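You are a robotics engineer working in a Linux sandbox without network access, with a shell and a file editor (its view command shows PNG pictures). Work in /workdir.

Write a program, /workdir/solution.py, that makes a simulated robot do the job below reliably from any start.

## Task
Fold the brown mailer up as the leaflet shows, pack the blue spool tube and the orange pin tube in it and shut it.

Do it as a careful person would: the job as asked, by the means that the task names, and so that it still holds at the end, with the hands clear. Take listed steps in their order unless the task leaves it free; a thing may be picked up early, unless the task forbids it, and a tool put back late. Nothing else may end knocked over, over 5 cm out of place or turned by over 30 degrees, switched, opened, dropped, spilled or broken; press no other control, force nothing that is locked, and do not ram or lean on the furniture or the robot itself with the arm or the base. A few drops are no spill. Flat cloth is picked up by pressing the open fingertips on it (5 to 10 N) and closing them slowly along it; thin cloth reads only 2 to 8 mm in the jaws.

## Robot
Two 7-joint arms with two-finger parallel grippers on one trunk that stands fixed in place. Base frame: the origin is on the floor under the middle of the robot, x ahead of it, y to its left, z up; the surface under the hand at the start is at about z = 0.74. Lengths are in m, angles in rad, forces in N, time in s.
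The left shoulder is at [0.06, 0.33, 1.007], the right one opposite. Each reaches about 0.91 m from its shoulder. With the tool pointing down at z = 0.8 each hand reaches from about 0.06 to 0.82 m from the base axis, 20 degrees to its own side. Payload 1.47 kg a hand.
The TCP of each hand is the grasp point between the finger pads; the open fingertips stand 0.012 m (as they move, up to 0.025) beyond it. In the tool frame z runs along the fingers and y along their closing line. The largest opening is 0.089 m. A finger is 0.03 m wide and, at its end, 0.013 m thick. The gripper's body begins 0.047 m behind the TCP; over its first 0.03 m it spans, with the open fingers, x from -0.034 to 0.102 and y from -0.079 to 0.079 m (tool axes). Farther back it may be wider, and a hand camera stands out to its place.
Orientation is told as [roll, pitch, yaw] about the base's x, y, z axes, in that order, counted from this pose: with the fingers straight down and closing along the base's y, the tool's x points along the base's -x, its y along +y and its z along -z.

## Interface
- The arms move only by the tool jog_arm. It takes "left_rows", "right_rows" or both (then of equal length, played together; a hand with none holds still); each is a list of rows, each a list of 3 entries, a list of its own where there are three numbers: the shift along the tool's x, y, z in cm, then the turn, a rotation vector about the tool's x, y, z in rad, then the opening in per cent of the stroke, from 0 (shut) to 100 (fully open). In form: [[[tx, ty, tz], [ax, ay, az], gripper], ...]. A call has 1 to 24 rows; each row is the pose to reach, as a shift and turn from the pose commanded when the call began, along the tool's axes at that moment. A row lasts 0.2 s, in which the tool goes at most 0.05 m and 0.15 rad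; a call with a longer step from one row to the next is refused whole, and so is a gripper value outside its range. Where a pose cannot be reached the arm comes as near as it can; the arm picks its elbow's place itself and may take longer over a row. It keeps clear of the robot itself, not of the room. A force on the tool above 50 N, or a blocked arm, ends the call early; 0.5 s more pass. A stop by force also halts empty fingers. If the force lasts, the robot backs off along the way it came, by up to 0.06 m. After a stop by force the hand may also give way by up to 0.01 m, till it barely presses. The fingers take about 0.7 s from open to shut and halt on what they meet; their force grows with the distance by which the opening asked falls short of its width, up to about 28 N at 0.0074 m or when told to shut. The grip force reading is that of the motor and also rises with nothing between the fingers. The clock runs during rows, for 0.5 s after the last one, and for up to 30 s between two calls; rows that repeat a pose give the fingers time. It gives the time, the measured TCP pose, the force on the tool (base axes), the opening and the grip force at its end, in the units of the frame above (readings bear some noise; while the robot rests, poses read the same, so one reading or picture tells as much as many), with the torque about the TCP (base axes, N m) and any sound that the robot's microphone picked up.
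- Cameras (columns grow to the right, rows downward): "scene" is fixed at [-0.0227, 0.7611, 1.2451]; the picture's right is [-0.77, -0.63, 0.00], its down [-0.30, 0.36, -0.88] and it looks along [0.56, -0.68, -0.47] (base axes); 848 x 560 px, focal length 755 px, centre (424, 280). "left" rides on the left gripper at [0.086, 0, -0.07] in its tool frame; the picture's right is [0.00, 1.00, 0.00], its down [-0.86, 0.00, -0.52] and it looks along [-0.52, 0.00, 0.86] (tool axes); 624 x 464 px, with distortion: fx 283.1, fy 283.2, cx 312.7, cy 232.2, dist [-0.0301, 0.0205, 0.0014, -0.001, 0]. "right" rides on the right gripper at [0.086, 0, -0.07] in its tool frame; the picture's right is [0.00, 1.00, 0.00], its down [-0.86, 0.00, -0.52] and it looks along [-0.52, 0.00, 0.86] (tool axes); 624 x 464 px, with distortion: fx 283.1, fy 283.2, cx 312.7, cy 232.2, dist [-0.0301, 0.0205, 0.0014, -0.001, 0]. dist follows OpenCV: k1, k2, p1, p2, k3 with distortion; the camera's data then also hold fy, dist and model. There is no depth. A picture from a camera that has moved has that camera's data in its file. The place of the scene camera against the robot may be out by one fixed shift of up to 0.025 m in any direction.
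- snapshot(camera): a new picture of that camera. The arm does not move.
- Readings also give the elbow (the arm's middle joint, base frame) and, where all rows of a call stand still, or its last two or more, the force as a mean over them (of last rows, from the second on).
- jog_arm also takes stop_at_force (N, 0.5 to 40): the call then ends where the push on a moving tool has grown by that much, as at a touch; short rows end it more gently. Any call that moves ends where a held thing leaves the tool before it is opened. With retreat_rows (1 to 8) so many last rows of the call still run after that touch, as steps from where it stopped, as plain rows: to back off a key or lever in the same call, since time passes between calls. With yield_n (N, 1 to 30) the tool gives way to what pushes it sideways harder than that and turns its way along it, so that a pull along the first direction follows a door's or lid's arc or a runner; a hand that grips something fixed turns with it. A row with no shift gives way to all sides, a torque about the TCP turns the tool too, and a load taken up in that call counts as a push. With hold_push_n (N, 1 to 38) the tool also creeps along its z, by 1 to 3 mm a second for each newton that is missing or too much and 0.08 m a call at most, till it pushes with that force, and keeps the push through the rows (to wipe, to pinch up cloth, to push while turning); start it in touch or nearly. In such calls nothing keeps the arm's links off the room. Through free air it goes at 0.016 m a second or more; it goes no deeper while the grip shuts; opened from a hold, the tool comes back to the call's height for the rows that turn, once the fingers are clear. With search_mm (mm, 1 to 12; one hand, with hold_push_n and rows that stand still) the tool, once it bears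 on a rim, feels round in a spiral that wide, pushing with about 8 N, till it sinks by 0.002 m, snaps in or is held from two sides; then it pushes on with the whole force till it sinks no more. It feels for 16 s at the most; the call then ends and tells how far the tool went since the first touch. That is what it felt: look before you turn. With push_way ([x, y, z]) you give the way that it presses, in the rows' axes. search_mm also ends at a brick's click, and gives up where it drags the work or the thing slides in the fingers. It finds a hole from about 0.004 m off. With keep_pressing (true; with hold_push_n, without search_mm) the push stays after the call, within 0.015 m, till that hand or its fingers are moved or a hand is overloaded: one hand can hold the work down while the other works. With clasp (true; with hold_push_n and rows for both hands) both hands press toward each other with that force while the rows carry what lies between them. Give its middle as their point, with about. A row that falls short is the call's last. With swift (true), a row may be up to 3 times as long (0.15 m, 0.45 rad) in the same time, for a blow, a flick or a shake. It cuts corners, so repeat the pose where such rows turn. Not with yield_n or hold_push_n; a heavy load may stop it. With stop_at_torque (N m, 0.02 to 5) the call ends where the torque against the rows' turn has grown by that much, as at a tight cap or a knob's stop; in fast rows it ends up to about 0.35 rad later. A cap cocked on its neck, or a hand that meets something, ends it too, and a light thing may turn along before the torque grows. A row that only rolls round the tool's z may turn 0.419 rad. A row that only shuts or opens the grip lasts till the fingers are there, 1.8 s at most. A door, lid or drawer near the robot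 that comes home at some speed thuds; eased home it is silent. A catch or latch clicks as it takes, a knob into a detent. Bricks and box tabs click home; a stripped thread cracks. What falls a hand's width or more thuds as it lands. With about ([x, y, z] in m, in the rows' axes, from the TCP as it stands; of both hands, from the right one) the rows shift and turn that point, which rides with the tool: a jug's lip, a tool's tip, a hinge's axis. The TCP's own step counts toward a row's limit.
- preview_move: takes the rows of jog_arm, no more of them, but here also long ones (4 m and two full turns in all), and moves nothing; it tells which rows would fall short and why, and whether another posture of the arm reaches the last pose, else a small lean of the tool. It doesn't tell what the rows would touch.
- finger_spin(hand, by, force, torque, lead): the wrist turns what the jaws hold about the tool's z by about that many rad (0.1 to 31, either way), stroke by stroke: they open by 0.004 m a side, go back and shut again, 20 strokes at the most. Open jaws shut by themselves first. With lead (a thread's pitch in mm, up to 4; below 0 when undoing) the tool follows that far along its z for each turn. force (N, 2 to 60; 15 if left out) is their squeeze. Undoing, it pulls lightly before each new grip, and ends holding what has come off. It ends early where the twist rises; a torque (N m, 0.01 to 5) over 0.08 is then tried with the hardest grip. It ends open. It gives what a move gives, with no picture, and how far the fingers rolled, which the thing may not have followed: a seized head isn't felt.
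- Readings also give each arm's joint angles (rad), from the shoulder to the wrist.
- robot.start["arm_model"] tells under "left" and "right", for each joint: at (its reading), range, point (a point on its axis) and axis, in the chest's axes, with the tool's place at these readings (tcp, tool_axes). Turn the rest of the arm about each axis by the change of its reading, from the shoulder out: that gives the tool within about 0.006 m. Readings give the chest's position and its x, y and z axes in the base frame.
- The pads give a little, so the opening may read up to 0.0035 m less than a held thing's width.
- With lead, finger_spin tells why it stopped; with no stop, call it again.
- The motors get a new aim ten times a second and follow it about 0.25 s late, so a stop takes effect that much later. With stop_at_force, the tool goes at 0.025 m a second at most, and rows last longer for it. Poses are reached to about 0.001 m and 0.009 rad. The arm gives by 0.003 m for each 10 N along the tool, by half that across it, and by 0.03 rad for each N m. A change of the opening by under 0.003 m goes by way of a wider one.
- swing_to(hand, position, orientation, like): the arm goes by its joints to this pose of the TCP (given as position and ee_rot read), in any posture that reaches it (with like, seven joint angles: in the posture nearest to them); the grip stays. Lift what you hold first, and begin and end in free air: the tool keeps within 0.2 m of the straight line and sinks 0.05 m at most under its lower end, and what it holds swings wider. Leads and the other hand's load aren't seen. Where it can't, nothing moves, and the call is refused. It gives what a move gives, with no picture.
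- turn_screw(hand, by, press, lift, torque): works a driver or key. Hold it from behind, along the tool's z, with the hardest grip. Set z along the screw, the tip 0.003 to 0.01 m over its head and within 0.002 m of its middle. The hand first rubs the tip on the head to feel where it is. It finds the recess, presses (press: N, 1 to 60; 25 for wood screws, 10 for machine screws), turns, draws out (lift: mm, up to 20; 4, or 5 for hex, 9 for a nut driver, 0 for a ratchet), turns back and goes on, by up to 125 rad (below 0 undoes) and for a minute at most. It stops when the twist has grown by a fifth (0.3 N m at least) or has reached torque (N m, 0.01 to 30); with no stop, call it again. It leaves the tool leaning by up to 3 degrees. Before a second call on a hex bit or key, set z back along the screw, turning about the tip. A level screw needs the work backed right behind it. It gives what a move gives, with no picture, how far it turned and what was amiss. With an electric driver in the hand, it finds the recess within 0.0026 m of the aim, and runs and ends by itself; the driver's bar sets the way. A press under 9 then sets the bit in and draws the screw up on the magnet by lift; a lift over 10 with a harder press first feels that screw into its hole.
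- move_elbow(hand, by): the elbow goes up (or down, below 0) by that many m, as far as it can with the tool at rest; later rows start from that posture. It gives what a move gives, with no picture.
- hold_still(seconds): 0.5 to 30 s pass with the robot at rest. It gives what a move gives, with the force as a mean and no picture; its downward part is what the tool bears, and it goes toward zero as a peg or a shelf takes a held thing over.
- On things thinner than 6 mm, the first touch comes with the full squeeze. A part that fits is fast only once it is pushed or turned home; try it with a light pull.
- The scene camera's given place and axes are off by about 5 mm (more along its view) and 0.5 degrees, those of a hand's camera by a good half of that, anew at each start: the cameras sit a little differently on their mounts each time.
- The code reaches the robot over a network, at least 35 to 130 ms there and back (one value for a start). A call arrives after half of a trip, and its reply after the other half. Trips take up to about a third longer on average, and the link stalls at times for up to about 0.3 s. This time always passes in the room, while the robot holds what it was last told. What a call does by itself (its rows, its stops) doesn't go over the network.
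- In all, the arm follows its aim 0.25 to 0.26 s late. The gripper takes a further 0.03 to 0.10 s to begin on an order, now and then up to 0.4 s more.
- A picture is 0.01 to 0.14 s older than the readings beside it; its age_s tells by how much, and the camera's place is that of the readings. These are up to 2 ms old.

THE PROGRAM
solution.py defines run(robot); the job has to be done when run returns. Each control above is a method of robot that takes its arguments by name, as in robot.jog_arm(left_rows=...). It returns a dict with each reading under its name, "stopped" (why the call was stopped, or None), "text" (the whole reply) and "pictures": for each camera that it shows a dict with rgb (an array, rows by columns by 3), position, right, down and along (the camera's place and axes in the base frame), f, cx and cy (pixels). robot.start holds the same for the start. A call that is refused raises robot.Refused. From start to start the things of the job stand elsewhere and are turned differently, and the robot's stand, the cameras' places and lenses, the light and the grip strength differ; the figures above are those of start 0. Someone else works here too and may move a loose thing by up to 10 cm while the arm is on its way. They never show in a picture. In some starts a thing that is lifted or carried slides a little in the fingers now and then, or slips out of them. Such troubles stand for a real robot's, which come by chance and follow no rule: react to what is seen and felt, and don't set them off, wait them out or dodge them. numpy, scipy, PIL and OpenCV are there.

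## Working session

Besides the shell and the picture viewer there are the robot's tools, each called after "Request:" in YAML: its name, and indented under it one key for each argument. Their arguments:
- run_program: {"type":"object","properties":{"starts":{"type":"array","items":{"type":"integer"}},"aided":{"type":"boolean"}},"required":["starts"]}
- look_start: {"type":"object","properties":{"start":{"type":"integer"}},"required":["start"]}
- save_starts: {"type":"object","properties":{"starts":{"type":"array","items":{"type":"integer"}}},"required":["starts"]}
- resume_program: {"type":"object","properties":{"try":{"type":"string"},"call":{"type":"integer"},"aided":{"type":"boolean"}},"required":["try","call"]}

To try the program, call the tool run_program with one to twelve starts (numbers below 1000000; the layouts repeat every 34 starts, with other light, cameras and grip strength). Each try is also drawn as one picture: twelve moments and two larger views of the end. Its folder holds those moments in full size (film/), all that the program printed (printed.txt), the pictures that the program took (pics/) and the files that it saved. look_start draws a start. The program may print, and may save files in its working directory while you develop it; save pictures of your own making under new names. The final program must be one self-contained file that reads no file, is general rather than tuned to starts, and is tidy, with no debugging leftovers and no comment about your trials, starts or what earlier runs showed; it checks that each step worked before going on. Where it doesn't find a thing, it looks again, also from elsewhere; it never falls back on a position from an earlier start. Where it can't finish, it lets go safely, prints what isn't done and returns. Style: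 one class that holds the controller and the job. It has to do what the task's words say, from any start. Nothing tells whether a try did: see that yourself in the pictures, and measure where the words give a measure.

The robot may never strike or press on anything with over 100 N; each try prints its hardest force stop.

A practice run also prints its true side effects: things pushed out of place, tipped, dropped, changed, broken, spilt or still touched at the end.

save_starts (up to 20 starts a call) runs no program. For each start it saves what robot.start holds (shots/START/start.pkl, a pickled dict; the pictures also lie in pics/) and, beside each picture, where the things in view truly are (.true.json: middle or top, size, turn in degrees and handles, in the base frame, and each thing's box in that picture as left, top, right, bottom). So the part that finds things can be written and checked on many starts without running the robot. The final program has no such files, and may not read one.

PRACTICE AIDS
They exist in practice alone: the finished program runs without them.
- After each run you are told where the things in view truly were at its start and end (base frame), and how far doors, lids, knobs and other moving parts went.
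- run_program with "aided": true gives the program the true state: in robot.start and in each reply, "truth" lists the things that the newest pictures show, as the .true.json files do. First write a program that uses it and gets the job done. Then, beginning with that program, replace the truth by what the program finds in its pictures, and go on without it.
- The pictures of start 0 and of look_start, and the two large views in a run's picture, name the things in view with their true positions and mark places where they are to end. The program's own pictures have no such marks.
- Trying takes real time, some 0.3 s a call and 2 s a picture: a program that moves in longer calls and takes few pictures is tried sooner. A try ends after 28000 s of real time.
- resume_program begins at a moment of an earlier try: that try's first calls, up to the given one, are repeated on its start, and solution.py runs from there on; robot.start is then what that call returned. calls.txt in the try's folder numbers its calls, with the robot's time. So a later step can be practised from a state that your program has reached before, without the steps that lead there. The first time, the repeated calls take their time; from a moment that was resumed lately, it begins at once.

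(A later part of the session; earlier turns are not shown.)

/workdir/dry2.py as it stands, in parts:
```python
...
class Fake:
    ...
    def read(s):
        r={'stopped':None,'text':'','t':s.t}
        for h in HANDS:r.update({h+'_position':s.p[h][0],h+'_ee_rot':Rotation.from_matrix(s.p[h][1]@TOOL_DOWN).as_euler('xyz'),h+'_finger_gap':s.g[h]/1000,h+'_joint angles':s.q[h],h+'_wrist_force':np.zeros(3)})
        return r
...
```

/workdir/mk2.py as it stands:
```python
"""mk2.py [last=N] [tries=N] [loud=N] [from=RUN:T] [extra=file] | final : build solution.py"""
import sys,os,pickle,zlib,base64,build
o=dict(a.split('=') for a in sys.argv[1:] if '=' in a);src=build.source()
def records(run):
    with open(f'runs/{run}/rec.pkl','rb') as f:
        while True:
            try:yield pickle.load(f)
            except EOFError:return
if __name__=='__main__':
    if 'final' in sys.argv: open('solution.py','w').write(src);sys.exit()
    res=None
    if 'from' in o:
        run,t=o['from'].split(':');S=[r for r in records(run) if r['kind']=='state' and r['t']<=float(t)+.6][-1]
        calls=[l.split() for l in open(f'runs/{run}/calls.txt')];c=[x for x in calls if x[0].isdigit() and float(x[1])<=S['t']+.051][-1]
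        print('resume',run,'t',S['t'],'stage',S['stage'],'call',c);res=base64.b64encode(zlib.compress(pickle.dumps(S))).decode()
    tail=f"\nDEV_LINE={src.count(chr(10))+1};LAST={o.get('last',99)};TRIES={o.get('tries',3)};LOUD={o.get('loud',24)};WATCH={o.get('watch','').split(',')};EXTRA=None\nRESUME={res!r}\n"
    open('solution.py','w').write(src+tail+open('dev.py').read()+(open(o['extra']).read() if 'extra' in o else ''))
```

```bash
cd /workdir && mkdir -p src_069 && cp src/* src_069/ && diff src_067/e_lay.py src/e_lay.py; diff src_067/a_head.py src/a_head.py; for f in b_model c_pics c2_ctl d_vis f_fold; do diff -q src_058/$f.py src/$f.py; done; cat src/c2_ctl.py
```

```text
88,89c88,89
<     def levered(self, angle):
<         """Where a wedged blank lies when levered to this angle: it turns about its flap, then about the other wing."""
---
>     def levered(self, angles):
>         """Where a wedged blank lies when levered to these angles: it turns about its flap, then about the other wing."""
91,94c91,96
<         pivot, yaw = vec(0, 258 - max(self.sunk(), 25), 0), along - sign * angle
<         place = np.r_[self.state[:2], yaw] + (turn_z(self.state[2]) - turn_z(yaw)) @ pivot
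<         wing = place[:2] + turn_z(yaw)[:2, :2] @ (WING_CORNER * (-sign, 1))
<         return place - max(0, self.against_foot(wing)[1]) * turn_z(along)[:, 1]
---
>         pivot, places = vec(0, 258 - max(self.sunk(), 25), 0), []
>         for yaw in along - sign * vec(*angles):
>             place = np.r_[self.state[:2], yaw] + (turn_z(self.state[2]) - turn_z(yaw)) @ pivot
>             wing = place[:2] + turn_z(yaw)[:2, :2] @ (WING_CORNER * (-sign, 1))
>             places.append(place - max(0, self.against_foot(wing)[1]) * turn_z(along)[:, 1])
>         return np.array(places)
112c114
<             goal = self.levered(FREEING_TURN) if index == 0 and self.wedged() else self.next_stroke(place)
---
>             goal = self.levered([FREEING_TURN + 5])[0] if index == 0 and self.wedged() else self.next_stroke(place)
154,156c156,158
<     def lever_finger(self, angle, behind=0):
<         """The room pose of the finger that hooks behind a side panel of a wedged blank, levered to this angle."""
<         sign, place = self.lever()[0], self.levered(angle)
---
>     def lever_finger(self, place, behind=0):
>         """The room pose of the finger that hooks behind the other hand's side panel, when the blank lies at place."""
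>         sign = 1 if self.side == "left" else -1
158,159c160
<         lean = min(np.interp(angle, (0, 8, 25, 54), (-9, 0, 0, 10)), (700 - far) / 3.2)
<         p = touching((HOOK[0], HOOK[1] + behind, 0), UP, (lean, -2), np.interp(angle, (0, 10), (105, 90)))
---
>         p = touching((HOOK[0], HOOK[1] + behind, 0), UP, (min(0, (700 - far) / 3.2), -2), 90)
167c168
<         stop = pose((-max(45, extent - 190), -short, 24), (34, -12), 105)
---
>         stop = pose((-max(35, extent - 200), -short, 24), (36, -12), 105)
169c170
<         above = moved(self.in_mailer(self.lever_finger(sign * self.askew())), -70, -short, 110)
---
>         above = moved(self.in_mailer(self.lever_finger(self.state)), -70, -short, 110)
173,174c174
<         angle = sign * self.askew()
<         on, behind = self.lever_finger(angle), self.lever_finger(angle, 13)
---
>         on, behind = self.lever_finger(self.state), self.lever_finger(self.state, 13)
176,181c176,183
<         self.jog({self.worker: [raised(behind, -8)] * 2 + [raised(on, -8)]}, speed=6)
<         if self.sunk() > 38:
<             way = np.arange(angle, 41, 5.3)
<             self.jog({self.worker: [raised(self.lever_finger(a), -8) for a in way]}, speed=50, turn_rate=8.5)
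<             angle = way[-1]
<         self.draw_out(angle, stop)
---
>         self.jog({self.worker: [raised(behind, -9)] * 2 + [raised(on, -9)]}, speed=6)
>         way = self.levered(np.arange(sign * self.askew(), 80, 0.2))
>         index = max(0, len(way) - 220) if self.sunk() > 38 else 0
>         if index > 25:
>             self.jog({self.worker: [raised(self.lever_finger(place), -9) for place in way[index::-25][::-1]]},
>                      speed=50, turn_rate=8.5)
>             self.state[:3] = way[index - 25]
>         self.draw_out(way, index, stop)
186,192c188,207
<     def draw_out(self, angle, stop):
<         """Lever a hooked blank on from this angle, slowly and with a bounded pull, until it is out or the finger slips."""
<         most, depth = 0, 8
<         for _ in range(300):
<             _, pull, push = self.force(self.worker) @ turn_z(self.levered(angle)[2])
<             most = max(most, pull)
<             if angle - pull / 6 > FREEING_TURN or pull < most - 14:
---
>     def draw_out(self, way, index, stop):
>         """Lever a hooked blank on along a way of places with a bounded pull, until it is out or the finger slips.
> 
>         What has caught the blank drifts along its own foot meanwhile, and both hands follow it.
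>         """
>         along = turn_z(bearing(self.foot[1] - self.foot[0]))[:, 0]
>         seen_at, depth = np.zeros(3), 9
>         for _ in range(500):
>             finger = self.measured(self.worker)
>             if np.linalg.norm(finger[:3] - seen_at) > 9:
>                 seen_at = finger[:3]
>                 self.track([self.view(self.worker), self.view("scene")])
>                 planned = way[abs(way[:, 2] - self.state[2]).argmin()]
>                 drift = along * (along[:2] @ (self.flap_corners(self.state) - self.flap_corners(planned)).mean(0))
>                 turned = bearing(self.in_mailer(self.measured(self.helper))[:2] - WING_CORNER * (-1, 1))
>                 if abs(self.in_mailer(finger)[1] - HOOK[1]) > 11 or turned > FREEING_TURN:
>                     return
>             _, pull, push = self.force(self.worker) @ turn_z(self.state[2])
>             index += int(np.clip(0.7 * (np.interp(turned, (22, 30, 42), (26, 18, 15)) - pull), -4, 6))
>             if index >= len(way):
194,199c209,212
<             held = np.linalg.norm(self.force(self.helper))
<             angle += min(0.45 if held > 2.5 else 1, (35 - pull) / 8)
<             depth = np.clip(depth + 0.45 * (14 - push), 6, 36)
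<             goal = np.r_[self.lever_finger(angle)[:3] - depth * UP, self.lever_finger(angle - pull / 6)[3:]]
<             back = np.clip(0.8 * (stop - self.measured(self.helper))[:3], -6, 6)
<             self.jog({self.worker: [goal], self.helper: [moved(self.aimed[self.helper], *back)]}, speed=6, hold=4)
---
>             depth = np.clip(depth + 0.45 * (15 - push), 7, 36)
>             goal = np.r_[self.lever_finger(way[max(0, index)] + drift)[:3] - depth * UP, self.lever_finger(self.state)[3:]]
>             back = np.clip(0.8 * (stop[:3] + drift - self.measured(self.helper)[:3]), -8, 8)
>             self.jog({self.worker: [goal], self.helper: [moved(self.aimed[self.helper], *back)]}, speed=10, hold=3)
27,28c27,28
< HOOK = np.array([170, 63])
< FREEING_TURN = 58
---
> HOOK = np.array([162, 63])
> FREEING_TURN = 53
Files src_058/c2_ctl.py and src/c2_ctl.py differ

class MailerJob:
    """The controller and the job.

    Steps are written for the mailer's left side, with the left hand working and the right hand
    helping. With side set to "right" they are mirrored and the hands change roles.
    """

    def __init__(self, robot):
        self.robot = robot
        self.reading = robot.start
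        self.aimed = {}
        for hand, sign in zip(HANDS, (1, -1)):
            way = bearing(to_room(self.reading[hand + "_position"])[:2] - shoulder(hand))
            self.aimed[hand] = pose(UP, spin=way + sign * np.degrees(self.reading[hand + "_joint angles"][6]))
            self.aimed[hand] = self.measured(hand)
        self.tint = {}
        self.mounts = np.zeros(MOUNT_SLACK.shape)
        self.mounts_known = np.diag(MOUNT_SLACK.ravel() ** -2)
        self.state = np.zeros(len(MODEL.names) + 2)
        self.side = "left"
        self.holder = None
        self.outlook = pose((-165, 0, 140), (-20, 0), 0)
        self.tubes = {}
        self.edge = self.sides = self.clear = self.foot = self.first_foot = self.home = self.stand = None

    # Moving

    @property
    def worker(self):
        return self.side

    @property
    def helper(self):
        return "right" if self.side == "left" else "left"

    def panel(self, name):
        return MODEL.names.index(name if name in MODEL.names else f"{self.side} {name}")

    def fold(self, name):
        return self.state[self.panel(name) + 2]

    def in_room(self, p):
        return carried(p if self.side == "left" else mirrored(p), self.state[:2], self.state[2])

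    def in_mailer(self, p):
        p = carried(moved(p, -self.state[0], -self.state[1]), (0, 0), -self.state[2])
        return p if self.side == "left" else mirrored(p)

    def gap(self, hand):
        return min(OPEN, 1000 * self.reading[hand + "_finger_gap"])

    def force(self, hand):
        return TO_ROOM @ self.reading[hand + "_wrist_force"]

    def measured(self, hand):
        axes = TO_ROOM @ Rotation.from_euler("xyz", self.reading[hand + "_ee_rot"]).as_matrix() @ TOOL_DOWN
        tip = to_room(self.reading[hand + "_position"]) + axes[:, 2] * tip_length(self.gap(hand))
        return pose_from_axes(tip, axes, self.gap(hand), self.aimed[hand][5])

    def resume(self):
        """After a stop the hands are aimed at where they stand."""
        for hand in HANDS:
            self.aimed[hand] = opened(self.measured(hand), self.aimed[hand][6])

    def jog(self, ways, speed=40, turn_rate=7.5, hold=0, **options):
        """Take hands together through their lists of room poses, by speed mm and turn_rate degrees a row.

        Card that slides off between open fingers stops the robot as a lost load does; then the move
        goes on. A grip that matters is checked by its width afterwards.
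        """
        rows = {hand: [self.aimed[hand]] for hand in ways}
        for index in range(max(map(len, ways.values()))):
            legs = {hand: (rows[hand][-1], way[min(index, len(way) - 1)]) for hand, way in ways.items()}
            count = 1 + int(max(max(np.linalg.norm(tcp(b)[0] - tcp(a)[0]) / speed, np.linalg.norm((b - a)[:3]) / speed,
                                    np.linalg.norm((b - a)[3:6]) / turn_rate, abs(b[6] - a[6]) / 25)
                                for a, b in legs.values()))
            for hand, (a, b) in legs.items():
                rows[hand] += list(np.linspace(a, b, count + 1)[1:])
        rows = {hand: way[1:] + way[-1:] * hold for hand, way in rows.items()}
        for first in range(0, max(map(len, rows.values())), 24):
            orders = {}
            for hand, way in rows.items():
                place, axes = tcp(self.aimed[hand])
                orders[hand + "_rows"] = [[(axes.T @ (tcp(p)[0] - place) / 10).tolist(),
                                           Rotation.from_matrix(axes.T @ tcp(p)[1]).as_rotvec().tolist(),
                                           float(np.clip(100 * p[6] / OPEN, 0, 100))] for p in way[first:first + 24]]
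            self.reading = self.robot.jog_arm(**orders, **options)
            self.aimed.update({hand: way[first:first + 24][-1] for hand, way in rows.items()})
            slip = re.search(r"row (\d+).*left the tool", self.reading["stopped"] or "")
            if slip:
                rest = {hand: rows.get(hand, [])[first + int(slip[1]):] or [self.aimed[hand]] for hand in HANDS}
                self.resume()
                return self.jog(rest, speed, turn_rate, **options)
            if self.reading["stopped"] or "out of reach" in self.reading["text"]:
                self.resume()
                raise Setback(self.reading["stopped"] or "out of reach")

    def swing(self, hand, p):
        """Take a hand through free air to a room pose, with its elbow upright."""
        p = opened(p, self.aimed[hand][6])
        if abs(p - self.aimed[hand]).max() < 1.5:
            return
        place, axes = tcp(p)
        try:
            self.reading = self.robot.swing_to(
                hand=hand, position=(TO_ROOM.T @ place / 1000 + TABLE).tolist(), like=posture(hand, p)[0].tolist(),
                orientation=Rotation.from_matrix(TO_ROOM.T @ axes @ TOOL_DOWN).as_euler("xyz").tolist())
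        except self.robot.Refused:
            self.jog({hand: [p]})
            return
        self.aimed[hand] = p
        if self.reading["stopped"]:
            self.resume()
            raise Setback(self.reading["stopped"])

    def move(self, work=None, assist=None, **options):
        """Jog the working and the helping hand through a pose, or a list of poses, in the mailer's frame."""
        self.jog({hand: [self.in_room(p) for p in np.atleast_2d(way)]
                  for hand, way in ((self.worker, work), (self.helper, assist)) if way is not None}, **options)

    def reach(self, work=None, assist=None):
        """Swing the hands to poses in the mailer's frame."""
        for hand, p in ((self.worker, work), (self.helper, assist)):
            if p is not None:
                self.swing(hand, self.in_room(p))

    def pose_of(self, hand):
        return self.in_mailer(self.aimed[hand])

    def wait(self, seconds):
        self.reading = self.robot.hold_still(seconds=seconds)

    def bear_down(self, hand, push):
        """Press down with a hand that is about in touch, and ease off what it pushes sideways."""
        for _ in range(4):
            excess = self.force(hand) - push * UP
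            if np.linalg.norm(excess) < 2.5:
                return
            self.jog({hand: [moved(self.aimed[hand], *0.55 * excess)]}, speed=6, hold=3)
        if self.force(hand)[2] < 0.6 * push:
            raise Setback("the hand does not bear on the card")

    def touch(self, hand, p, force):
        """Lower a hand toward a room pose until it meets something. Gives how far it stays above the pose."""
        try:
            self.jog({hand: [p]}, stop_at_force=force)
        except Setback:
            return self.aimed[hand][2] - p[2]
        return 0

    def back_off(self, *hands):
        """Draw hands back along their fingers and then up, clear of everything."""
        for hand in hands:
            for _ in range(3):
                p = self.aimed[hand]
                loose = opened(p, min(OPEN, self.gap(hand) + 10)) if self.gap(hand) > 2 else p
                back = moved(loose, *(-np.clip(130 - p[2], 30, 70) * tcp(p)[1][:, 2]))
                try:
                    self.jog({hand: [loose, loose, back]}, speed=12)
                    self.jog({hand: [raised(back, max(0, 150 - back[2]))]})
                    break
                except Setback:
                    continue

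    def achieve(self, what, done, step, check, tries=3):
        """Do a step and check on it until it is done. What says why the job ends without it, if it does."""
        for _ in range(tries):
            if done():
                return
            try:
                if self.holder == self.helper and not self.pinching():
                    self.release_front()
                    self.hold_front()
                step()
            except Setback:
                self.back_off(*(hand for hand in HANDS if hand != self.holder))
            check()
        if what and not done():
            raise Unfinished(what)

    def crease(self, name, step, rest, enough, *hands):
        """Do a step until a panel, which it should leave at rest degrees, stays at enough or more."""
        guesses = [{name: angle} for angle in (rest, *range(0, 125, 20))]
        self.achieve(f"the {name} panel does not stay folded", lambda: self.fold(name) >= enough, step,
                     lambda: self.look(*(hands or (self.worker,)), guesses=guesses))
```

```bash
cd /workdir && cat dev.py && cat x8.py && cat f.sed
```

```text
# ---------------------------------------------------------------- development wrapper
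import pickle, time, traceback, sys, copy, builtins
np.set_printoptions(precision=1, suppress=True, linewidth=220)
_log = open("log.txt", "w"); _rec = open("rec.pkl", "wb")
def log(*a): _log.write(" ".join(str(x) for x in a) + "\n"); _log.flush()
def rec(kind, **d): pickle.dump(dict(kind=kind, **d), _rec); _rec.flush()
def print(*a): log("PRINT", *a); builtins.print(*a)
LONG = {"front": "front wall", "back": "back wall", "lid": "lid", "flap": "tuck flap"}
for _s in HANDS:
    LONG.update({f"{_s} {a}": f"{_s} {b}" for a, b in (("front ear", "front ear"), ("back ear", "back ear"), ("wing", "lid wing"), ("outer", "outer wall"), ("top", "wall top"), ("inner", "inner wall"))})
SHORT = dict(zip(MODEL.names[1:], "fw bw lid tuck lfe lbe lw lo lt li rfe rbe rw ro rt ri".split()))
def f1(v): return "(" + " ".join(f"{x:.1f}" for x in v) + ")"
def f0(v): return "(" + " ".join(f"{x:.0f}" for x in v) + ")"
def where():
    f = sys._getframe(); n = []
    while f:
        if f.f_lineno < DEV_LINE and "solution" in f.f_code.co_filename + "solution" and f.f_globals.get("DEV_LINE") and f.f_code.co_name not in ("jog", "move", "swing", "reach", "<lambda>", "<listcomp>", "wait", "_move", "ease", "_ease", "bring", "bear_down"):
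            n.append(f"{f.f_code.co_name}:{f.f_lineno}")
        f = f.f_back
    return (n + ["?"])[0]
class Spy:
    def __init__(s, robot): s.r = robot; s.start = robot.start; s.Refused = robot.Refused; s.t = robot.start["t"]; s.T = {}; s.seen = {}; s.truth(robot.start)
    def truth(s, r):
        t = r.get("truth") or []
        if isinstance(t, dict): t = t.get("things", [])
        for x in t: s.T[x["name"]] = x; s.seen[x["name"]] = s.t
    def __getattr__(s, name):
        def call(**kw):
            try: r = getattr(s.r, name)(**kw)
            except s.Refused as e: log("  REFUSED", name, where(), str(e)[:200]); raise
            s.t = r.get("t", s.t)
            if name == "snapshot": s.truth(r); return r
            if name == "preview_move": return r
            F = {h: TO_ROOM @ r[h + "_wrist_force"] for h in HANDS}
            extra = [l[:150] for l in r["text"].split("\n") if l and not l.startswith(("t:", "left_", "right_", "chest", "left joints", "right joints", "hardest", "stops so"))]
            rec("call", name=name, at=where(), kw=kw, r={k: v for k, v in r.items() if k not in ("pictures", "truth", "arm_model")}, side=s.job.side, state=s.job.state.copy())
            if extra or r["stopped"] or max(np.linalg.norm(f) for f in F.values()) > LOUD:
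                log(f"   {s.t:.0f} {where()}", *(f"{h[0]}F{f0(F[h])} g{1000*r[h+'_finger_gap']:.1f}" for h in HANDS), r["stopped"] or "", *extra)
            return r
        return call
KEEP = "state".split()
class Dev(MailerJob):
    stage = 0; last = None
    def dump(s): rec("state", t=s.robot.t, stage=s.stage, d={k: copy.deepcopy(v) for k, v in s.__dict__.items() if k not in ("robot", "reading", "last", "stage")})
    def true_state(s):
        T = s.robot.T; out = np.full(len(s.state), np.nan); new = lambda n: n in T and s.robot.t - s.robot.seen[n] < 1.5
        if new("brown mailer"): m = T["brown mailer"]; out[:3] = *to_room(m["centre"])[:2], (m["yaw"] + 270) % 360 - 180
        for i, n in enumerate(MODEL.names[1:]):
            if new("brown mailer " + LONG[n]): out[3 + i] = T["brown mailer " + LONG[n]]["now"]
        return out
    def report(s, tag):
        t = s.true_state(); d = s.state - t; d[2] = wrap(d[2]); tilt = s.robot.T.get("brown mailer", {}).get("tilt")
        log(f"  {tag} {s.robot.t:.0f} {f1(s.state[:3])} err{f1(d[:3])}" + (f" tilt{tilt}" if tilt else ""), f"sh{s.last.share:.2f}" if s.last else "",
            *(f"{SHORT[n]}={a:.0f}" + (f"/{b:.0f}" if abs(a - b) > 2.5 else "?" if np.isnan(b) and s.robot.T else "") for n, a, b in zip(MODEL.names[1:], s.state[3:], t[3:])
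              if abs(a - b) > 2.5 or not (abs(a) < 2.5 or abs(a - 90) < 2.5)))
        rec("truth", t=s.robot.t, est=s.state.copy(), true=t)
    def fit(s, *a, **k): s.last = MailerJob.fit(s, *a, **k); return s.last
    def view(s, camera, picture=None):
        picture = picture or s.robot.snapshot(camera=camera)["pictures"][camera]
        rec("view", t=s.robot.t, camera=camera, at=where(), meta={k: v for k, v in picture.items() if k != "rgb"}, key=int(picture["rgb"].astype(np.int64).sum()),
            reading={k: v for k, v in s.reading.items() if k not in ("pictures", "truth", "arm_model", "text")}, aimed=dict(s.aimed), mounts=s.mounts.copy(), tint=dict(s.tint),
            true=s.true_state(), things={k: v for k, v in s.robot.T.items() if "tube" in k})
        v = MailerJob.view(s, camera, picture); v.key = int(picture["rgb"].astype(np.int64).sum()); return v
    def track(s, views, guesses=({},), calibrate=False, **k):
        rec("track", t=s.robot.t, keys=[v.key for v in views], guesses=guesses, state=s.state.copy(), side=s.side, mounts=s.mounts.copy(), true=s.true_state(), calibrate=calibrate)
        try: return MailerJob.track(s, views, guesses, calibrate, **k)
        except Setback: log("  TRACK FAILED"); raise
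        finally: s.report("track")
    def tube_in(s, views, tube, perched=False):
        rec("tube", t=s.robot.t, keys=[v.key for v in views], name=tube.name, perched=perched, state=s.state.copy(), mounts=s.mounts.copy(), true=s.robot.T.get(tube.name))
        p = MailerJob.tube_in(s, views, tube, perched); t = s.robot.T.get(tube.name)
        true = np.r_[to_room(t["centre"])[:2], t["yaw"] + 90, to_room(t["centre"])[2] - 13, 0] if t else np.full(5, np.nan)
        d = None if p is None else p - true
        if d is not None: d[2] = wrap(d[2], 180)
        log(f"  tube {tube.name[:4]} {s.robot.t:.0f}", "".join(v.camera[0] for v in views), f0(true) if p is None else f0(p), "NONE" if p is None else "err" + f1(d), f"tilt{t['tilt']}" if t and t.get("tilt") else "")
        return p
    def achieve(s, what, done, step, check, tries=3):
        def step2():
            s.dump(); log(f"> {getattr(step, '__qualname__', '').replace('MailerJob.', '').replace('.<locals>.step', '')} {s.side[0]} {s.robot.t:.0f}")
            try: step()
            except Setback as e: log("  SETBACK", str(e)[:150]); raise
        def check2(): check(); s.dump()
        return MailerJob.achieve(s, what, done, step2, check2, min(tries, TRIES) if tries <= 3 else tries)
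    def move(s, *a, **k):
        MailerJob.move(s, *a, **k); w = where()
        if w.split(":")[0] in WATCH and s.robot.T:
            for c in ("scene", s.helper): s.robot.snapshot(camera=c)
            t = s.true_state(); d = t[:3] - s.state[:3]; g = lambda n: t[s.panel(n) + 2]
            names = ("lid", "flap", "left wing", "right wing") if s.stage > 6 else ("outer", "top", "inner", "back", "front")
            log(f"  watch {s.robot.t:.0f} {w} d{f0(d)}", f0([g(n) for n in names]), *(f"F{f0(turn_z(-s.state[2]) @ s.force(h))}" for h in (s.worker, s.helper)), f"g{s.gap(s.worker):.1f}")
    def map_table(s, *a):
        s.report("survey"); MailerJob.map_table(s, *a); log("  edge", s.edge, "sides", s.sides, "home", s.home, "mounts", *map(f1, s.mounts))
    def stages(s):
        def wrapped(i, name, stage):
            def go():
                s.stage = i; s.dump(); log(f"== {i} {name} t={s.robot.t:.0f} real={time.time() - T0:.0f}"); stage()
            return name, go
        return [wrapped(i, *x) for i, x in enumerate(MailerJob.stages(s))][s.stage:LAST + 1]
T0 = time.time()
def run(robot):
    spy = Spy(robot); job = spy.job = Dev(spy)
    if RESUME:
        import zlib, base64
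        d = pickle.loads(zlib.decompress(base64.b64decode(RESUME))); job.__dict__.update(d["d"]); job.stage = d["stage"]
    try:
        EXTRA(job) if EXTRA else job.run()
    except Exception:
        log(traceback.format_exc()); builtins.print("CRASH", traceback.format_exc()[-300:])
    job.dump(); log(f"== end t={spy.t:.0f} real={time.time() - T0:.0f}")

def _leaf(s, tag=""):
    L = s.robot.T.get("leaflet"); t = s.true_state()
    if not L: return log("     no leaflet")
    c = to_room(L["centre"]); a = L["yaw"] + 90
    foot = c[:2] + turn_z(a)[:2, :2] @ (0, -96.5); D = lambda p: (turn_z(-a)[:2, :2] @ (t[:2] + turn_z(t[2])[:2, :2] @ p - foot))[1]
    log(f"   t{s.robot.t:.0f} {tag} B", f0(t[:3]), "L", f0(np.r_[c[:2], a]), "rel %.0f fl %.0f %.0f wg %.0f" % (a - t[2], D((-55, 262)), D((55, 262)), max(D((-129, 186)), D((129, 186)))), "old" * (s.robot.t - s.robot.seen["leaflet"] > .1),
        *(f"{h[0]}F{f0(s.force(h) @ turn_z(t[2]))} {f0((s.measured(h)[:3] - np.r_[t[:2], 0]) @ turn_z(t[2]))}" for h in (s.worker, s.helper)))
_rep = Dev.report
def _r(s, tag):
    f = sys._getframe(2)
    if f.f_code.co_name != "draw_out": return _rep(s, tag)
    s.n = getattr(s, "n", 0) + 1; t = s.true_state(); e = s.state[:3] - t[:3]
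    if "turned" not in f.f_locals or s.n % 2 == 0 or f.f_locals["turned"] > 40: _leaf(s, "a%.0f" % f.f_locals.get("turned", 0) + (" err" + f0(e) if abs(e).max() > 3 else "") + (" bw%.0f" % t[4] if t[4] > 3 else ""))
Dev.report = _r
def EXTRA(s):
    s.move(*(opened(s.pose_of(h), 0) for h in (s.worker, s.helper)))
    s.survey(); _leaf(s, "start")
    for tube in (BLUE, ORANGE): s.park(tube)
    s.survey()
    for _ in range(3):
        log("PRY", s.lever(), "sunk %.0f" % s.sunk())
        try: s.pry()
        except Setback as e: log("  SETBACK", str(e)[:60]); s.back_off(*HANDS)
        s.survey(); _leaf(s, "after")
        if s.sunk() < 0: log("FREE"); break
s/ [lr][tio]=90\/[0-9]*//g; s/ [lr][fb]e=90[?\/][0-9]*//g; s/; the commanded pose is now.*//; s/stopped in row/row/; s/the held thing left the tool/LEFT/; s/  watch//; s/tuck_flap://; s/press_lid:/P/; s/the force on the tool passed its limit at//; s/(the readings are.*//
```

```bash
cd /workdir && cp src_067/* src/ && python3 mk2.py && python3 -c "import ast;ast.parse(open('solution.py').read())"
```

```text
(no output)
```

Request:
run_program:
  starts: [205,206,207,208,209,210,211,212,213,214,215,216]
  aided: true

```text
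start 205: the program ran to its end; ended at 770 s after 388 calls; force stops 0; side effects: none; picture: runs/070_start205/film.png
truly, at the start (base frame, m): brown mailer middle [0.478, 0.058, 0.741], turned -120.0 degrees; blue spool tube middle [0.525, 0.263, 0.753], turned -127.0 degrees; brown mailer inside top [0.482, 0.056, 0.743], turned -120.0 degrees; orange pin tube middle [0.496, -0.29, 0.753], turned -79.0 degrees; brown mailer right inner wall middle [0.386, -0.1, 0.741], turned to -0.0 degrees (shut 90.0, open 0.0); brown mailer right wall top middle [0.402, -0.072, 0.741], turned to -0.0 degrees (shut 90.0, open 0.0); brown mailer left front ear middle [0.464, 0.191, 0.741], turned to -0.0 degrees (shut 90.0, open 0.0); brown mailer right back ear middle [0.493, -0.075, 0.741], turned to 0.0 degrees (shut 90.0, open 0.0); brown mailer right outer wall middle [0.419, -0.044, 0.741], turned to -0.0 degrees (shut 90.0, open 0.0); brown mailer front wall middle [0.409, 0.099, 0.741], turned to 0.0 degrees (shut 90.0, open 0.0); brown mailer right lid wing middle [0.567, -0.108, 0.741], turned to 0.0 degrees (shut 90.0, open 0.0); brown mailer left outer wall middle [0.538, 0.16, 0.741], turned to -0.0 degrees (shut 90.0, open 0.0); brown mailer left wall top middle [0.554, 0.188, 0.741], turned to -0.0 degrees (shut 90.0, open 0.0); brown mailer left inner wall middle [0.57, 0.216, 0.741], turned to -0.0 degrees (shut 90.0, open 0.0); brown mailer right front ear middle [0.355, 0.005, 0.741], turned to -0.0 degrees (shut 90.0, open 0.0); brown mailer back wall middle [0.548, 0.017, 0.741], turned to -0.0 degrees (shut 90.0, open 0.0)
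truly, at the end (base frame, m): brown mailer middle [0.492, 0.02, 0.741], turned -90.0 degrees; brown mailer right wall top middle [0.492, -0.065, 0.8], turned to 93.7 degrees (shut 90.0, open 0.0); brown mailer left wall top middle [0.492, 0.106, 0.8], turned to 93.3 degrees (shut 90.0, open 0.0); brown mailer right lid wing middle [0.494, -0.056, 0.777], turned to 92.3 degrees (shut 90.0, open 0.0); brown mailer right outer wall middle [0.493, -0.068, 0.771], turned to 89.6 degrees (shut 90.0, open 0.0); brown mailer left lid wing middle [0.493, 0.097, 0.777], turned to 91.6 degrees (shut 90.0, open 0.0); brown mailer left outer wall middle [0.492, 0.109, 0.771], turned to 89.5 degrees (shut 90.0, open 0.0); brown mailer right inner wall middle [0.492, -0.061, 0.771], turned to 85.6 degrees (shut 90.0, open 0.0); brown mailer left inner wall middle [0.492, 0.102, 0.771], turned to 86.0 degrees (shut 90.0, open 0.0); brown mailer lid middle [0.492, 0.02, 0.798], turned to 91.4 degrees (shut 90.0, open 0.0); brown mailer back wall middle [0.543, 0.021, 0.771], turned to 91.3 degrees (shut 90.0, open 0.0); brown mailer front wall middle [0.44, 0.02, 0.771], turned to 89.1 degrees (shut 90.0, open 0.0)
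truly, parts that move: brown mailer right inner wall turns from 90 (shut) to 0 (open) degrees: -0 at the start, -0 to 109.3 on the way, 85.6 at the end; brown mailer right wall top turns from 90 (shut) to 0 (open) degrees: -0 at the start, -0.3 to 98.9 on the way, 93.7 at the end; brown mailer left front ear turns from 90 (shut) to 0 (open) degrees: -0 at the start, -5.7 to 163.2 on the way, 89.4 at the end; brown mailer right back ear turns from 90 (shut) to 0 (open) degrees: 0 at the start, -38.1 to 159.2 on the way, 89.5 at the end; brown mailer right outer wall turns from 90 (shut) to 0 (open) degrees: -0 at the start, -0 to 90.5 on the way, 89.6 at the end; brown mailer front wall turns from 90 (shut) to 0 (open) degrees: 0 at the start, 0 to 137.6 on the way, 89.1 at the end; brown mailer right lid wing turns from 90 (shut) to 0 (open) degrees: 0 at the start, 0 to 157.7 on the way, 92.3 at the end; brown mailer left outer wall turns from 90 (shut) to 0 (open) degrees: -0 at the start, -0.1 to 90.4 on the way, 89.5 at the end
The mailer is folded, packed and shut.

start 206: the program ran to its end; ended at 779 s after 382 calls; force stops 0; side effects: none; picture: runs/070_start206/film.png
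truly, at the start (base frame, m): brown mailer middle [0.578, 0.021, 0.741], turned -50.0 degrees; blue spool tube middle [0.564, 0.268, 0.753], turned 165.0 degrees; brown mailer inside top [0.581, 0.024, 0.743], turned -50.0 degrees; orange pin tube middle [0.512, -0.318, 0.753], turned 107.0 degrees; brown mailer left lid wing middle [0.637, 0.2, 0.741], turned to 0.0 degrees (shut 90.0, open 0.0); brown mailer left back ear middle [0.569, 0.155, 0.741], turned to 0.0 degrees (shut 90.0, open 0.0); brown mailer left inner wall middle [0.46, 0.161, 0.741], turned to -0.0 degrees (shut 90.0, open 0.0); brown mailer left wall top middle [0.481, 0.137, 0.741], turned to -0.0 degrees (shut 90.0, open 0.0); brown mailer left outer wall middle [0.502, 0.111, 0.741], turned to -0.0 degrees (shut 90.0, open 0.0); brown mailer lid middle [0.701, 0.125, 0.741], turned to -0.0 degrees (shut 90.0, open 0.0); brown mailer back wall middle [0.64, 0.074, 0.741], turned to -0.0 degrees (shut 90.0, open 0.0); brown mailer tuck flap middle [0.758, 0.173, 0.741], turned to -0.0 degrees (shut 90.0, open 0.0); brown mailer front wall middle [0.516, -0.031, 0.741], turned to 0.0 degrees (shut 90.0, open 0.0); brown mailer right front ear middle [0.586, -0.112, 0.741], turned to -0.0 degrees (shut 90.0, open 0.0); brown mailer left front ear middle [0.448, 0.052, 0.741], turned to -0.0 degrees (shut 90.0, open 0.0); brown mailer right lid wing middle [0.764, 0.049, 0.741], turned to 0.0 degrees (shut 90.0, open 0.0)
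truly, at the end (base frame, m): brown mailer middle [0.496, 0.027, 0.741], turned -86.0 degrees; brown mailer right wall top middle [0.503, -0.058, 0.801], turned to 88.7 degrees (shut 90.0, open 0.0); brown mailer left wall top middle [0.489, 0.111, 0.8], turned to 92.5 degrees (shut 90.0, open 0.0); brown mailer right lid wing middle [0.503, -0.05, 0.777], turned to 91.0 degrees (shut 90.0, open 0.0); brown mailer right outer wall middle [0.503, -0.062, 0.771], turned to 89.5 degrees (shut 90.0, open 0.0); brown mailer left lid wing middle [0.491, 0.102, 0.777], turned to 93.2 degrees (shut 90.0, open 0.0); brown mailer left outer wall middle [0.489, 0.115, 0.771], turned to 89.5 degrees (shut 90.0, open 0.0); brown mailer right inner wall middle [0.502, -0.055, 0.772], turned to 90.6 degrees (shut 90.0, open 0.0); brown mailer left inner wall middle [0.49, 0.108, 0.771], turned to 86.8 degrees (shut 90.0, open 0.0); brown mailer lid middle [0.496, 0.027, 0.798], turned to 91.4 degrees (shut 90.0, open 0.0); brown mailer back wall middle [0.547, 0.03, 0.771], turned to 91.3 degrees (shut 90.0, open 0.0); brown mailer front wall middle [0.444, 0.022, 0.771], turned to 89.1 degrees (shut 90.0, open 0.0); brown mailer tuck flap middle [0.447, 0.023, 0.77], turned to 88.2 degrees (shut 90.0, open 0.0)
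truly, parts that move: brown mailer left lid wing turns from 90 (shut) to 0 (open) degrees: 0 at the start, 0 to 159.3 on the way, 93.2 at the end; brown mailer left back ear turns from 90 (shut) to 0 (open) degrees: 0 at the start, -33.1 to 150.6 on the way, 89.5 at the end; brown mailer left inner wall turns from 90 (shut) to 0 (open) degrees: -0 at the start, -0 to 109.3 on the way, 86.8 at the end; brown mailer left wall top turns from 90 (shut) to 0 (open) degrees: -0 at the start, -0 to 98.1 on the way, 92.5 at the end; brown mailer left outer wall turns from 90 (shut) to 0 (open) degrees: -0 at the start, -0 to 90.4 on the way, 89.5 at the end; brown mailer lid turns from 90 (shut) to 0 (open) degrees: -0 at the start, -3.4 to 91.4 on the way, 91.4 at the end; brown mailer back wall turns from 90 (shut) to 0 (open) degrees: -0 at the start, -0 to 149.6 on the way, 91.3 at the end; brown mailer tuck flap turns from 90 (shut) to 0 (open) degrees: -0 at the start, -0 to 117.4 on the way, 88.2 at the end
The mailer is folded, packed and shut.

start 207: the program ran to its end; ended at 763 s after 396 calls; force stops 0; side effects: none; picture: runs/070_start207/film.png
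truly, at the start (base frame, m): brown mailer middle [0.614, -0.039, 0.741], turned -122.0 degrees; blue spool tube middle [0.547, 0.287, 0.753], turned 88.0 degrees; brown mailer inside top [0.617, -0.041, 0.743], turned -122.0 degrees; orange pin tube middle [0.614, -0.266, 0.753], turned -28.0 degrees; brown mailer right inner wall middle [0.518, -0.194, 0.741], turned to -0.0 degrees (shut 90.0, open 0.0); brown mailer right wall top middle [0.534, -0.167, 0.741], turned to -0.0 degrees (shut 90.0, open 0.0); brown mailer left front ear middle [0.603, 0.094, 0.741], turned to -0.0 degrees (shut 90.0, open 0.0); brown mailer right front ear middle [0.49, -0.088, 0.741], turned to -0.0 degrees (shut 90.0, open 0.0); brown mailer right outer wall middle [0.552, -0.139, 0.741], turned to -0.0 degrees (shut 90.0, open 0.0); brown mailer front wall middle [0.545, 0.003, 0.741], turned to 0.0 degrees (shut 90.0, open 0.0); brown mailer right back ear middle [0.625, -0.172, 0.741], turned to 0.0 degrees (shut 90.0, open 0.0); brown mailer left outer wall middle [0.676, 0.061, 0.741], turned to -0.0 degrees (shut 90.0, open 0.0); brown mailer left wall top middle [0.693, 0.089, 0.741], turned to -0.0 degrees (shut 90.0, open 0.0); brown mailer left inner wall middle [0.71, 0.116, 0.741], turned to -0.0 degrees (shut 90.0, open 0.0); brown mailer right lid wing middle [0.699, -0.207, 0.741], turned to 0.0 degrees (shut 90.0, open 0.0); brown mailer back wall middle [0.683, -0.082, 0.741], turned to -0.0 degrees (shut 90.0, open 0.0)
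truly, at the end (base frame, m): brown mailer middle [0.547, 0.021, 0.741], turned -89.0 degrees; brown mailer right wall top middle [0.549, -0.064, 0.8], turned to 93.6 degrees (shut 90.0, open 0.0); brown mailer left wall top middle [0.545, 0.106, 0.801], turned to 88.7 degrees (shut 90.0, open 0.0); brown mailer right lid wing middle [0.55, -0.055, 0.777], turned to 92.1 degrees (shut 90.0, open 0.0); brown mailer right outer wall middle [0.55, -0.068, 0.771], turned to 89.5 degrees (shut 90.0, open 0.0); brown mailer right inner wall middle [0.549, -0.06, 0.771], turned to 85.7 degrees (shut 90.0, open 0.0); brown mailer left outer wall middle [0.545, 0.109, 0.771], turned to 89.5 degrees (shut 90.0, open 0.0); brown mailer left inner wall middle [0.545, 0.102, 0.772], turned to 90.6 degrees (shut 90.0, open 0.0); brown mailer lid middle [0.547, 0.021, 0.798], turned to 91.4 degrees (shut 90.0, open 0.0); brown mailer back wall middle [0.598, 0.022, 0.771], turned to 91.3 degrees (shut 90.0, open 0.0); brown mailer front wall middle [0.495, 0.02, 0.771], turned to 89.1 degrees (shut 90.0, open 0.0)
truly, parts that move: brown mailer right inner wall turns from 90 (shut) to 0 (open) degrees: -0 at the start, -0 to 109.3 on the way, 85.7 at the end; brown mailer right wall top turns from 90 (shut) to 0 (open) degrees: -0 at the start, -0.4 to 99.2 on the way, 93.6 at the end; brown mailer left front ear turns from 90 (shut) to 0 (open) degrees: -0 at the start, -7.8 to 159 on the way, 89.4 at the end; brown mailer right front ear turns from 90 (shut) to 0 (open) degrees: -0 at the start, -7.8 to 158.5 on the way, 89.4 at the end; brown mailer right outer wall turns from 90 (shut) to 0 (open) degrees: -0 at the start, -0 to 90.5 on the way, 89.5 at the end; brown mailer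 front wall turns from 90 (shut) to 0 (open) degrees: 0 at the start, 0 to 138.6 on the way, 89.1 at the end; brown mailer right back ear turns from 90 (shut) to 0 (open) degrees: 0 at the start, -30.3 to 160.1 on the way, 89.5 at the end; brown mailer left outer wall turns from 90 (shut) to 0 (open) degrees: -0 at the start, -0 to 90.4 on the way, 89.5 at the end
The mailer is folded, packed and shut.

start 208: the program ran to its end; ended at 829 s after 419 calls; force stops 0; side effects: none; picture: runs/070_start208/film.png
truly, at the start (base frame, m): brown mailer middle [0.564, 0.262, 0.741], turned 161.0 degrees; blue spool tube middle [0.487, 0.524, 0.753], turned -145.0 degrees; brown mailer inside top [0.563, 0.258, 0.743], turned 161.0 degrees; orange pin tube middle [0.438, -0.202, 0.753], turned -101.0 degrees; brown mailer tuck flap middle [0.487, 0.039, 0.741], turned to -0.0 degrees (shut 90.0, open 0.0); brown mailer lid middle [0.512, 0.11, 0.741], turned to -0.0 degrees (shut 90.0, open 0.0); brown mailer left lid wing middle [0.605, 0.078, 0.741], turned to 0.0 degrees (shut 90.0, open 0.0); brown mailer right lid wing middle [0.419, 0.142, 0.741], turned to 0.0 degrees (shut 90.0, open 0.0); brown mailer back wall middle [0.538, 0.185, 0.741], turned to -0.0 degrees (shut 90.0, open 0.0); brown mailer left back ear middle [0.64, 0.152, 0.741], turned to 0.0 degrees (shut 90.0, open 0.0); brown mailer right front ear middle [0.488, 0.372, 0.741], turned to -0.0 degrees (shut 90.0, open 0.0); brown mailer right back ear middle [0.436, 0.222, 0.741], turned to 0.0 degrees (shut 90.0, open 0.0); brown mailer right outer wall middle [0.452, 0.3, 0.741], turned to -0.0 degrees (shut 90.0, open 0.0); brown mailer right wall top middle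 [0.421, 0.311, 0.741], turned to -0.0 degrees (shut 90.0, open 0.0); brown mailer right inner wall middle [0.391, 0.321, 0.741], turned to -0.0 degrees (shut 90.0, open 0.0); brown mailer front wall middle [0.59, 0.339, 0.741], turned to 0.0 degrees (shut 90.0, open 0.0)
truly, at the end (base frame, m): brown mailer middle [0.49, 0.02, 0.741], turned -89.0 degrees; brown mailer right wall top middle [0.491, -0.066, 0.8], turned to 93.4 degrees (shut 90.0, open 0.0); brown mailer left wall top middle [0.489, 0.105, 0.8], turned to 92.4 degrees (shut 90.0, open 0.0); brown mailer right lid wing middle [0.492, -0.057, 0.777], turned to 90.7 degrees (shut 90.0, open 0.0); brown mailer right outer wall middle [0.491, -0.069, 0.771], turned to 89.5 degrees (shut 90.0, open 0.0); brown mailer left outer wall middle [0.489, 0.108, 0.771], turned to 89.5 degrees (shut 90.0, open 0.0); brown mailer right inner wall middle [0.491, -0.062, 0.771], turned to 85.9 degrees (shut 90.0, open 0.0); brown mailer left inner wall middle [0.489, 0.101, 0.771], turned to 86.9 degrees (shut 90.0, open 0.0); brown mailer lid middle [0.49, 0.02, 0.798], turned to 91.4 degrees (shut 90.0, open 0.0); brown mailer front wall middle [0.438, 0.019, 0.771], turned to 89.1 degrees (shut 90.0, open 0.0); brown mailer back wall middle [0.541, 0.02, 0.771], turned to 91.3 degrees (shut 90.0, open 0.0)
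truly, parts that move: brown mailer tuck flap turns from 90 (shut) to 0 (open) degrees: -0 at the start, -1.4 to 113.9 on the way, 88.2 at the end; brown mailer lid turns from 90 (shut) to 0 (open) degrees: -0 at the start, -0 to 91.4 on the way, 91.4 at the end; brown mailer left lid wing turns from 90 (shut) to 0 (open) degrees: 0 at the start, 0 to 154.1 on the way, 89 at the end; brown mailer right lid wing turns from 90 (shut) to 0 (open) degrees: 0 at the start, -2.9 to 156.2 on the way, 90.7 at the end; brown mailer back wall turns from 90 (shut) to 0 (open) degrees: -0 at the start, -0 to 149.2 on the way, 91.3 at the end; brown mailer left back ear turns from 90 (shut) to 0 (open) degrees: 0 at the start, -31.6 to 149.6 on the way, 89.5 at the end; brown mailer right front ear turns from 90 (shut) to 0 (open) degrees: -0 at the start, -5.5 to 160 on the way, 89.4 at the end; brown mailer right back ear turns from 90 (shut) to 0 (open) degrees: 0 at the start, -31.6 to 156.4 on the way, 89.5 at the end
The mailer is folded, packed and shut.

start 209: the program ran to its end; ended at 753 s after 395 calls; force stops 0; side effects: none; picture: runs/070_start209/film.png
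truly, at the start (base frame, m): brown mailer middle [0.593, 0.072, 0.741], turned -49.0 degrees; blue spool tube middle [0.541, 0.472, 0.753], turned 179.0 degrees; brown mailer inside top [0.596, 0.074, 0.743], turned -49.0 degrees; orange pin tube middle [0.418, -0.264, 0.753], turned -50.0 degrees; brown mailer left inner wall middle [0.473, 0.209, 0.741], turned to 0.0 degrees (shut 90.0, open 0.0); brown mailer left wall top middle [0.494, 0.185, 0.741], turned to 0.0 degrees (shut 90.0, open 0.0); brown mailer left outer wall middle [0.515, 0.16, 0.741], turned to -0.0 degrees (shut 90.0, open 0.0); brown mailer left front ear middle [0.463, 0.1, 0.741], turned to -0.0 degrees (shut 90.0, open 0.0); brown mailer front wall middle [0.533, 0.018, 0.741], turned to 0.0 degrees (shut 90.0, open 0.0); brown mailer left back ear middle [0.582, 0.205, 0.741], turned to 0.0 degrees (shut 90.0, open 0.0); brown mailer right front ear middle [0.605, -0.061, 0.741], turned to -0.0 degrees (shut 90.0, open 0.0); brown mailer left lid wing middle [0.649, 0.252, 0.741], turned to 0.0 degrees (shut 90.0, open 0.0)
truly, at the end (base frame, m): brown mailer middle [0.491, 0.02, 0.741], turned -90.0 degrees; brown mailer right wall top middle [0.492, -0.065, 0.8], turned to 89.9 degrees (shut 90.0, open 0.0); brown mailer left wall top middle [0.49, 0.105, 0.8], turned to 91.3 degrees (shut 90.0, open 0.0); brown mailer right lid wing middle [0.493, -0.057, 0.777], turned to 90.6 degrees (shut 90.0, open 0.0); brown mailer right outer wall middle [0.492, -0.068, 0.771], turned to 89.5 degrees (shut 90.0, open 0.0); brown mailer left outer wall middle [0.49, 0.109, 0.771], turned to 89.5 degrees (shut 90.0, open 0.0); brown mailer right inner wall middle [0.492, -0.061, 0.772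], turned to 89.4 degrees (shut 90.0, open 0.0); brown mailer left inner wall middle [0.49, 0.102, 0.772], turned to 88.0 degrees (shut 90.0, open 0.0); brown mailer lid middle [0.491, 0.02, 0.798], turned to 91.4 degrees (shut 90.0, open 0.0); brown mailer back wall middle [0.542, 0.02, 0.771], turned to 91.3 degrees (shut 90.0, open 0.0); brown mailer front wall middle [0.439, 0.02, 0.771], turned to 89.1 degrees (shut 90.0, open 0.0)
truly, parts that move: brown mailer left inner wall turns from 90 (shut) to 0 (open) degrees: 0 at the start, 0 to 109.5 on the way, 88 at the end; brown mailer left wall top turns from 90 (shut) to 0 (open) degrees: 0 at the start, 0 to 99.4 on the way, 91.3 at the end; brown mailer left outer wall turns from 90 (shut) to 0 (open) degrees: -0 at the start, -0.1 to 90.4 on the way, 89.5 at the end; brown mailer left front ear turns from 90 (shut) to 0 (open) degrees: -0 at the start, -4.8 to 158.1 on the way, 89.4 at the end; brown mailer front wall turns from 90 (shut) to 0 (open) degrees: 0 at the start, -0.1 to 137.1 on the way, 89.1 at the end; brown mailer left back ear turns from 90 (shut) to 0 (open) degrees: 0 at the start, -33.8 to 154.9 on the way, 89.4 at the end; brown mailer right front ear turns from 90 (shut) to 0 (open) degrees: -0 at the start, -4.8 to 158.2 on the way, 89.4 at the end; brown mailer left lid wing turns from 90 (shut) to 0 (open) degrees: 0 at the start, 0 to 158.3 on the way, 92.2 at the end
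The mailer is folded, packed and shut.

start 210: the program ran to its end; ended at 754 s after 389 calls; force stops 0; side effects: none; picture: runs/070_start210/film.png
truly, at the start (base frame, m): brown mailer middle [0.608, 0.113, 0.741], turned -74.0 degrees; blue spool tube middle [0.631, 0.32, 0.753], turned 94.0 degrees; brown mailer inside top [0.612, 0.114, 0.743], turned -74.0 degrees; orange pin tube middle [0.758, -0.181, 0.753], turned -105.0 degrees; brown mailer left front ear middle [0.502, 0.195, 0.741], turned to -0.0 degrees (shut 90.0, open 0.0); brown mailer left inner wall middle [0.558, 0.289, 0.741], turned to -0.0 degrees (shut 90.0, open 0.0); brown mailer left wall top middle [0.567, 0.258, 0.741], turned to -0.0 degrees (shut 90.0, open 0.0); brown mailer left outer wall middle [0.576, 0.227, 0.741], turned to -0.0 degrees (shut 90.0, open 0.0); brown mailer right front ear middle [0.561, -0.012, 0.741], turned to -0.0 degrees (shut 90.0, open 0.0); brown mailer front wall middle [0.531, 0.091, 0.741], turned to 0.0 degrees (shut 90.0, open 0.0); brown mailer left back ear middle [0.655, 0.238, 0.741], turned to 0.0 degrees (shut 90.0, open 0.0); brown mailer right inner wall middle [0.659, -0.063, 0.741], turned to -0.0 degrees (shut 90.0, open 0.0); brown mailer right wall top middle [0.65, -0.032, 0.741], turned to -0.0 degrees (shut 90.0, open 0.0); brown mailer right outer wall middle [0.641, 0.0, 0.741], turned to -0.0 degrees (shut 90.0, open 0.0); brown mailer back wall middle [0.686, 0.136, 0.741], turned to -0.0 degrees (shut 90.0, open 0.0); brown mailer left lid wing middle [0.736, 0.252, 0.741], turned to 0.0 degrees (shut 90.0, open 0.0)
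truly, at the end (base frame, m): brown mailer middle [0.546, 0.02, 0.741], turned -89.0 degrees; brown mailer right wall top middle [0.547, -0.065, 0.8], turned to 92.0 degrees (shut 90.0, open 0.0); brown mailer left wall top middle [0.545, 0.105, 0.8], turned to 91.1 degrees (shut 90.0, open 0.0); brown mailer right lid wing middle [0.548, -0.056, 0.777], turned to 92.9 degrees (shut 90.0, open 0.0); brown mailer right outer wall middle [0.547, -0.068, 0.771], turned to 89.5 degrees (shut 90.0, open 0.0); brown mailer right inner wall middle [0.547, -0.061, 0.771], turned to 87.3 degrees (shut 90.0, open 0.0); brown mailer left outer wall middle [0.545, 0.109, 0.771], turned to 89.5 degrees (shut 90.0, open 0.0); brown mailer left inner wall middle [0.545, 0.102, 0.772], turned to 88.2 degrees (shut 90.0, open 0.0); brown mailer lid middle [0.546, 0.02, 0.798], turned to 91.4 degrees (shut 90.0, open 0.0); brown mailer back wall middle [0.597, 0.021, 0.771], turned to 91.3 degrees (shut 90.0, open 0.0); brown mailer front wall middle [0.494, 0.02, 0.771], turned to 89.1 degrees (shut 90.0, open 0.0)
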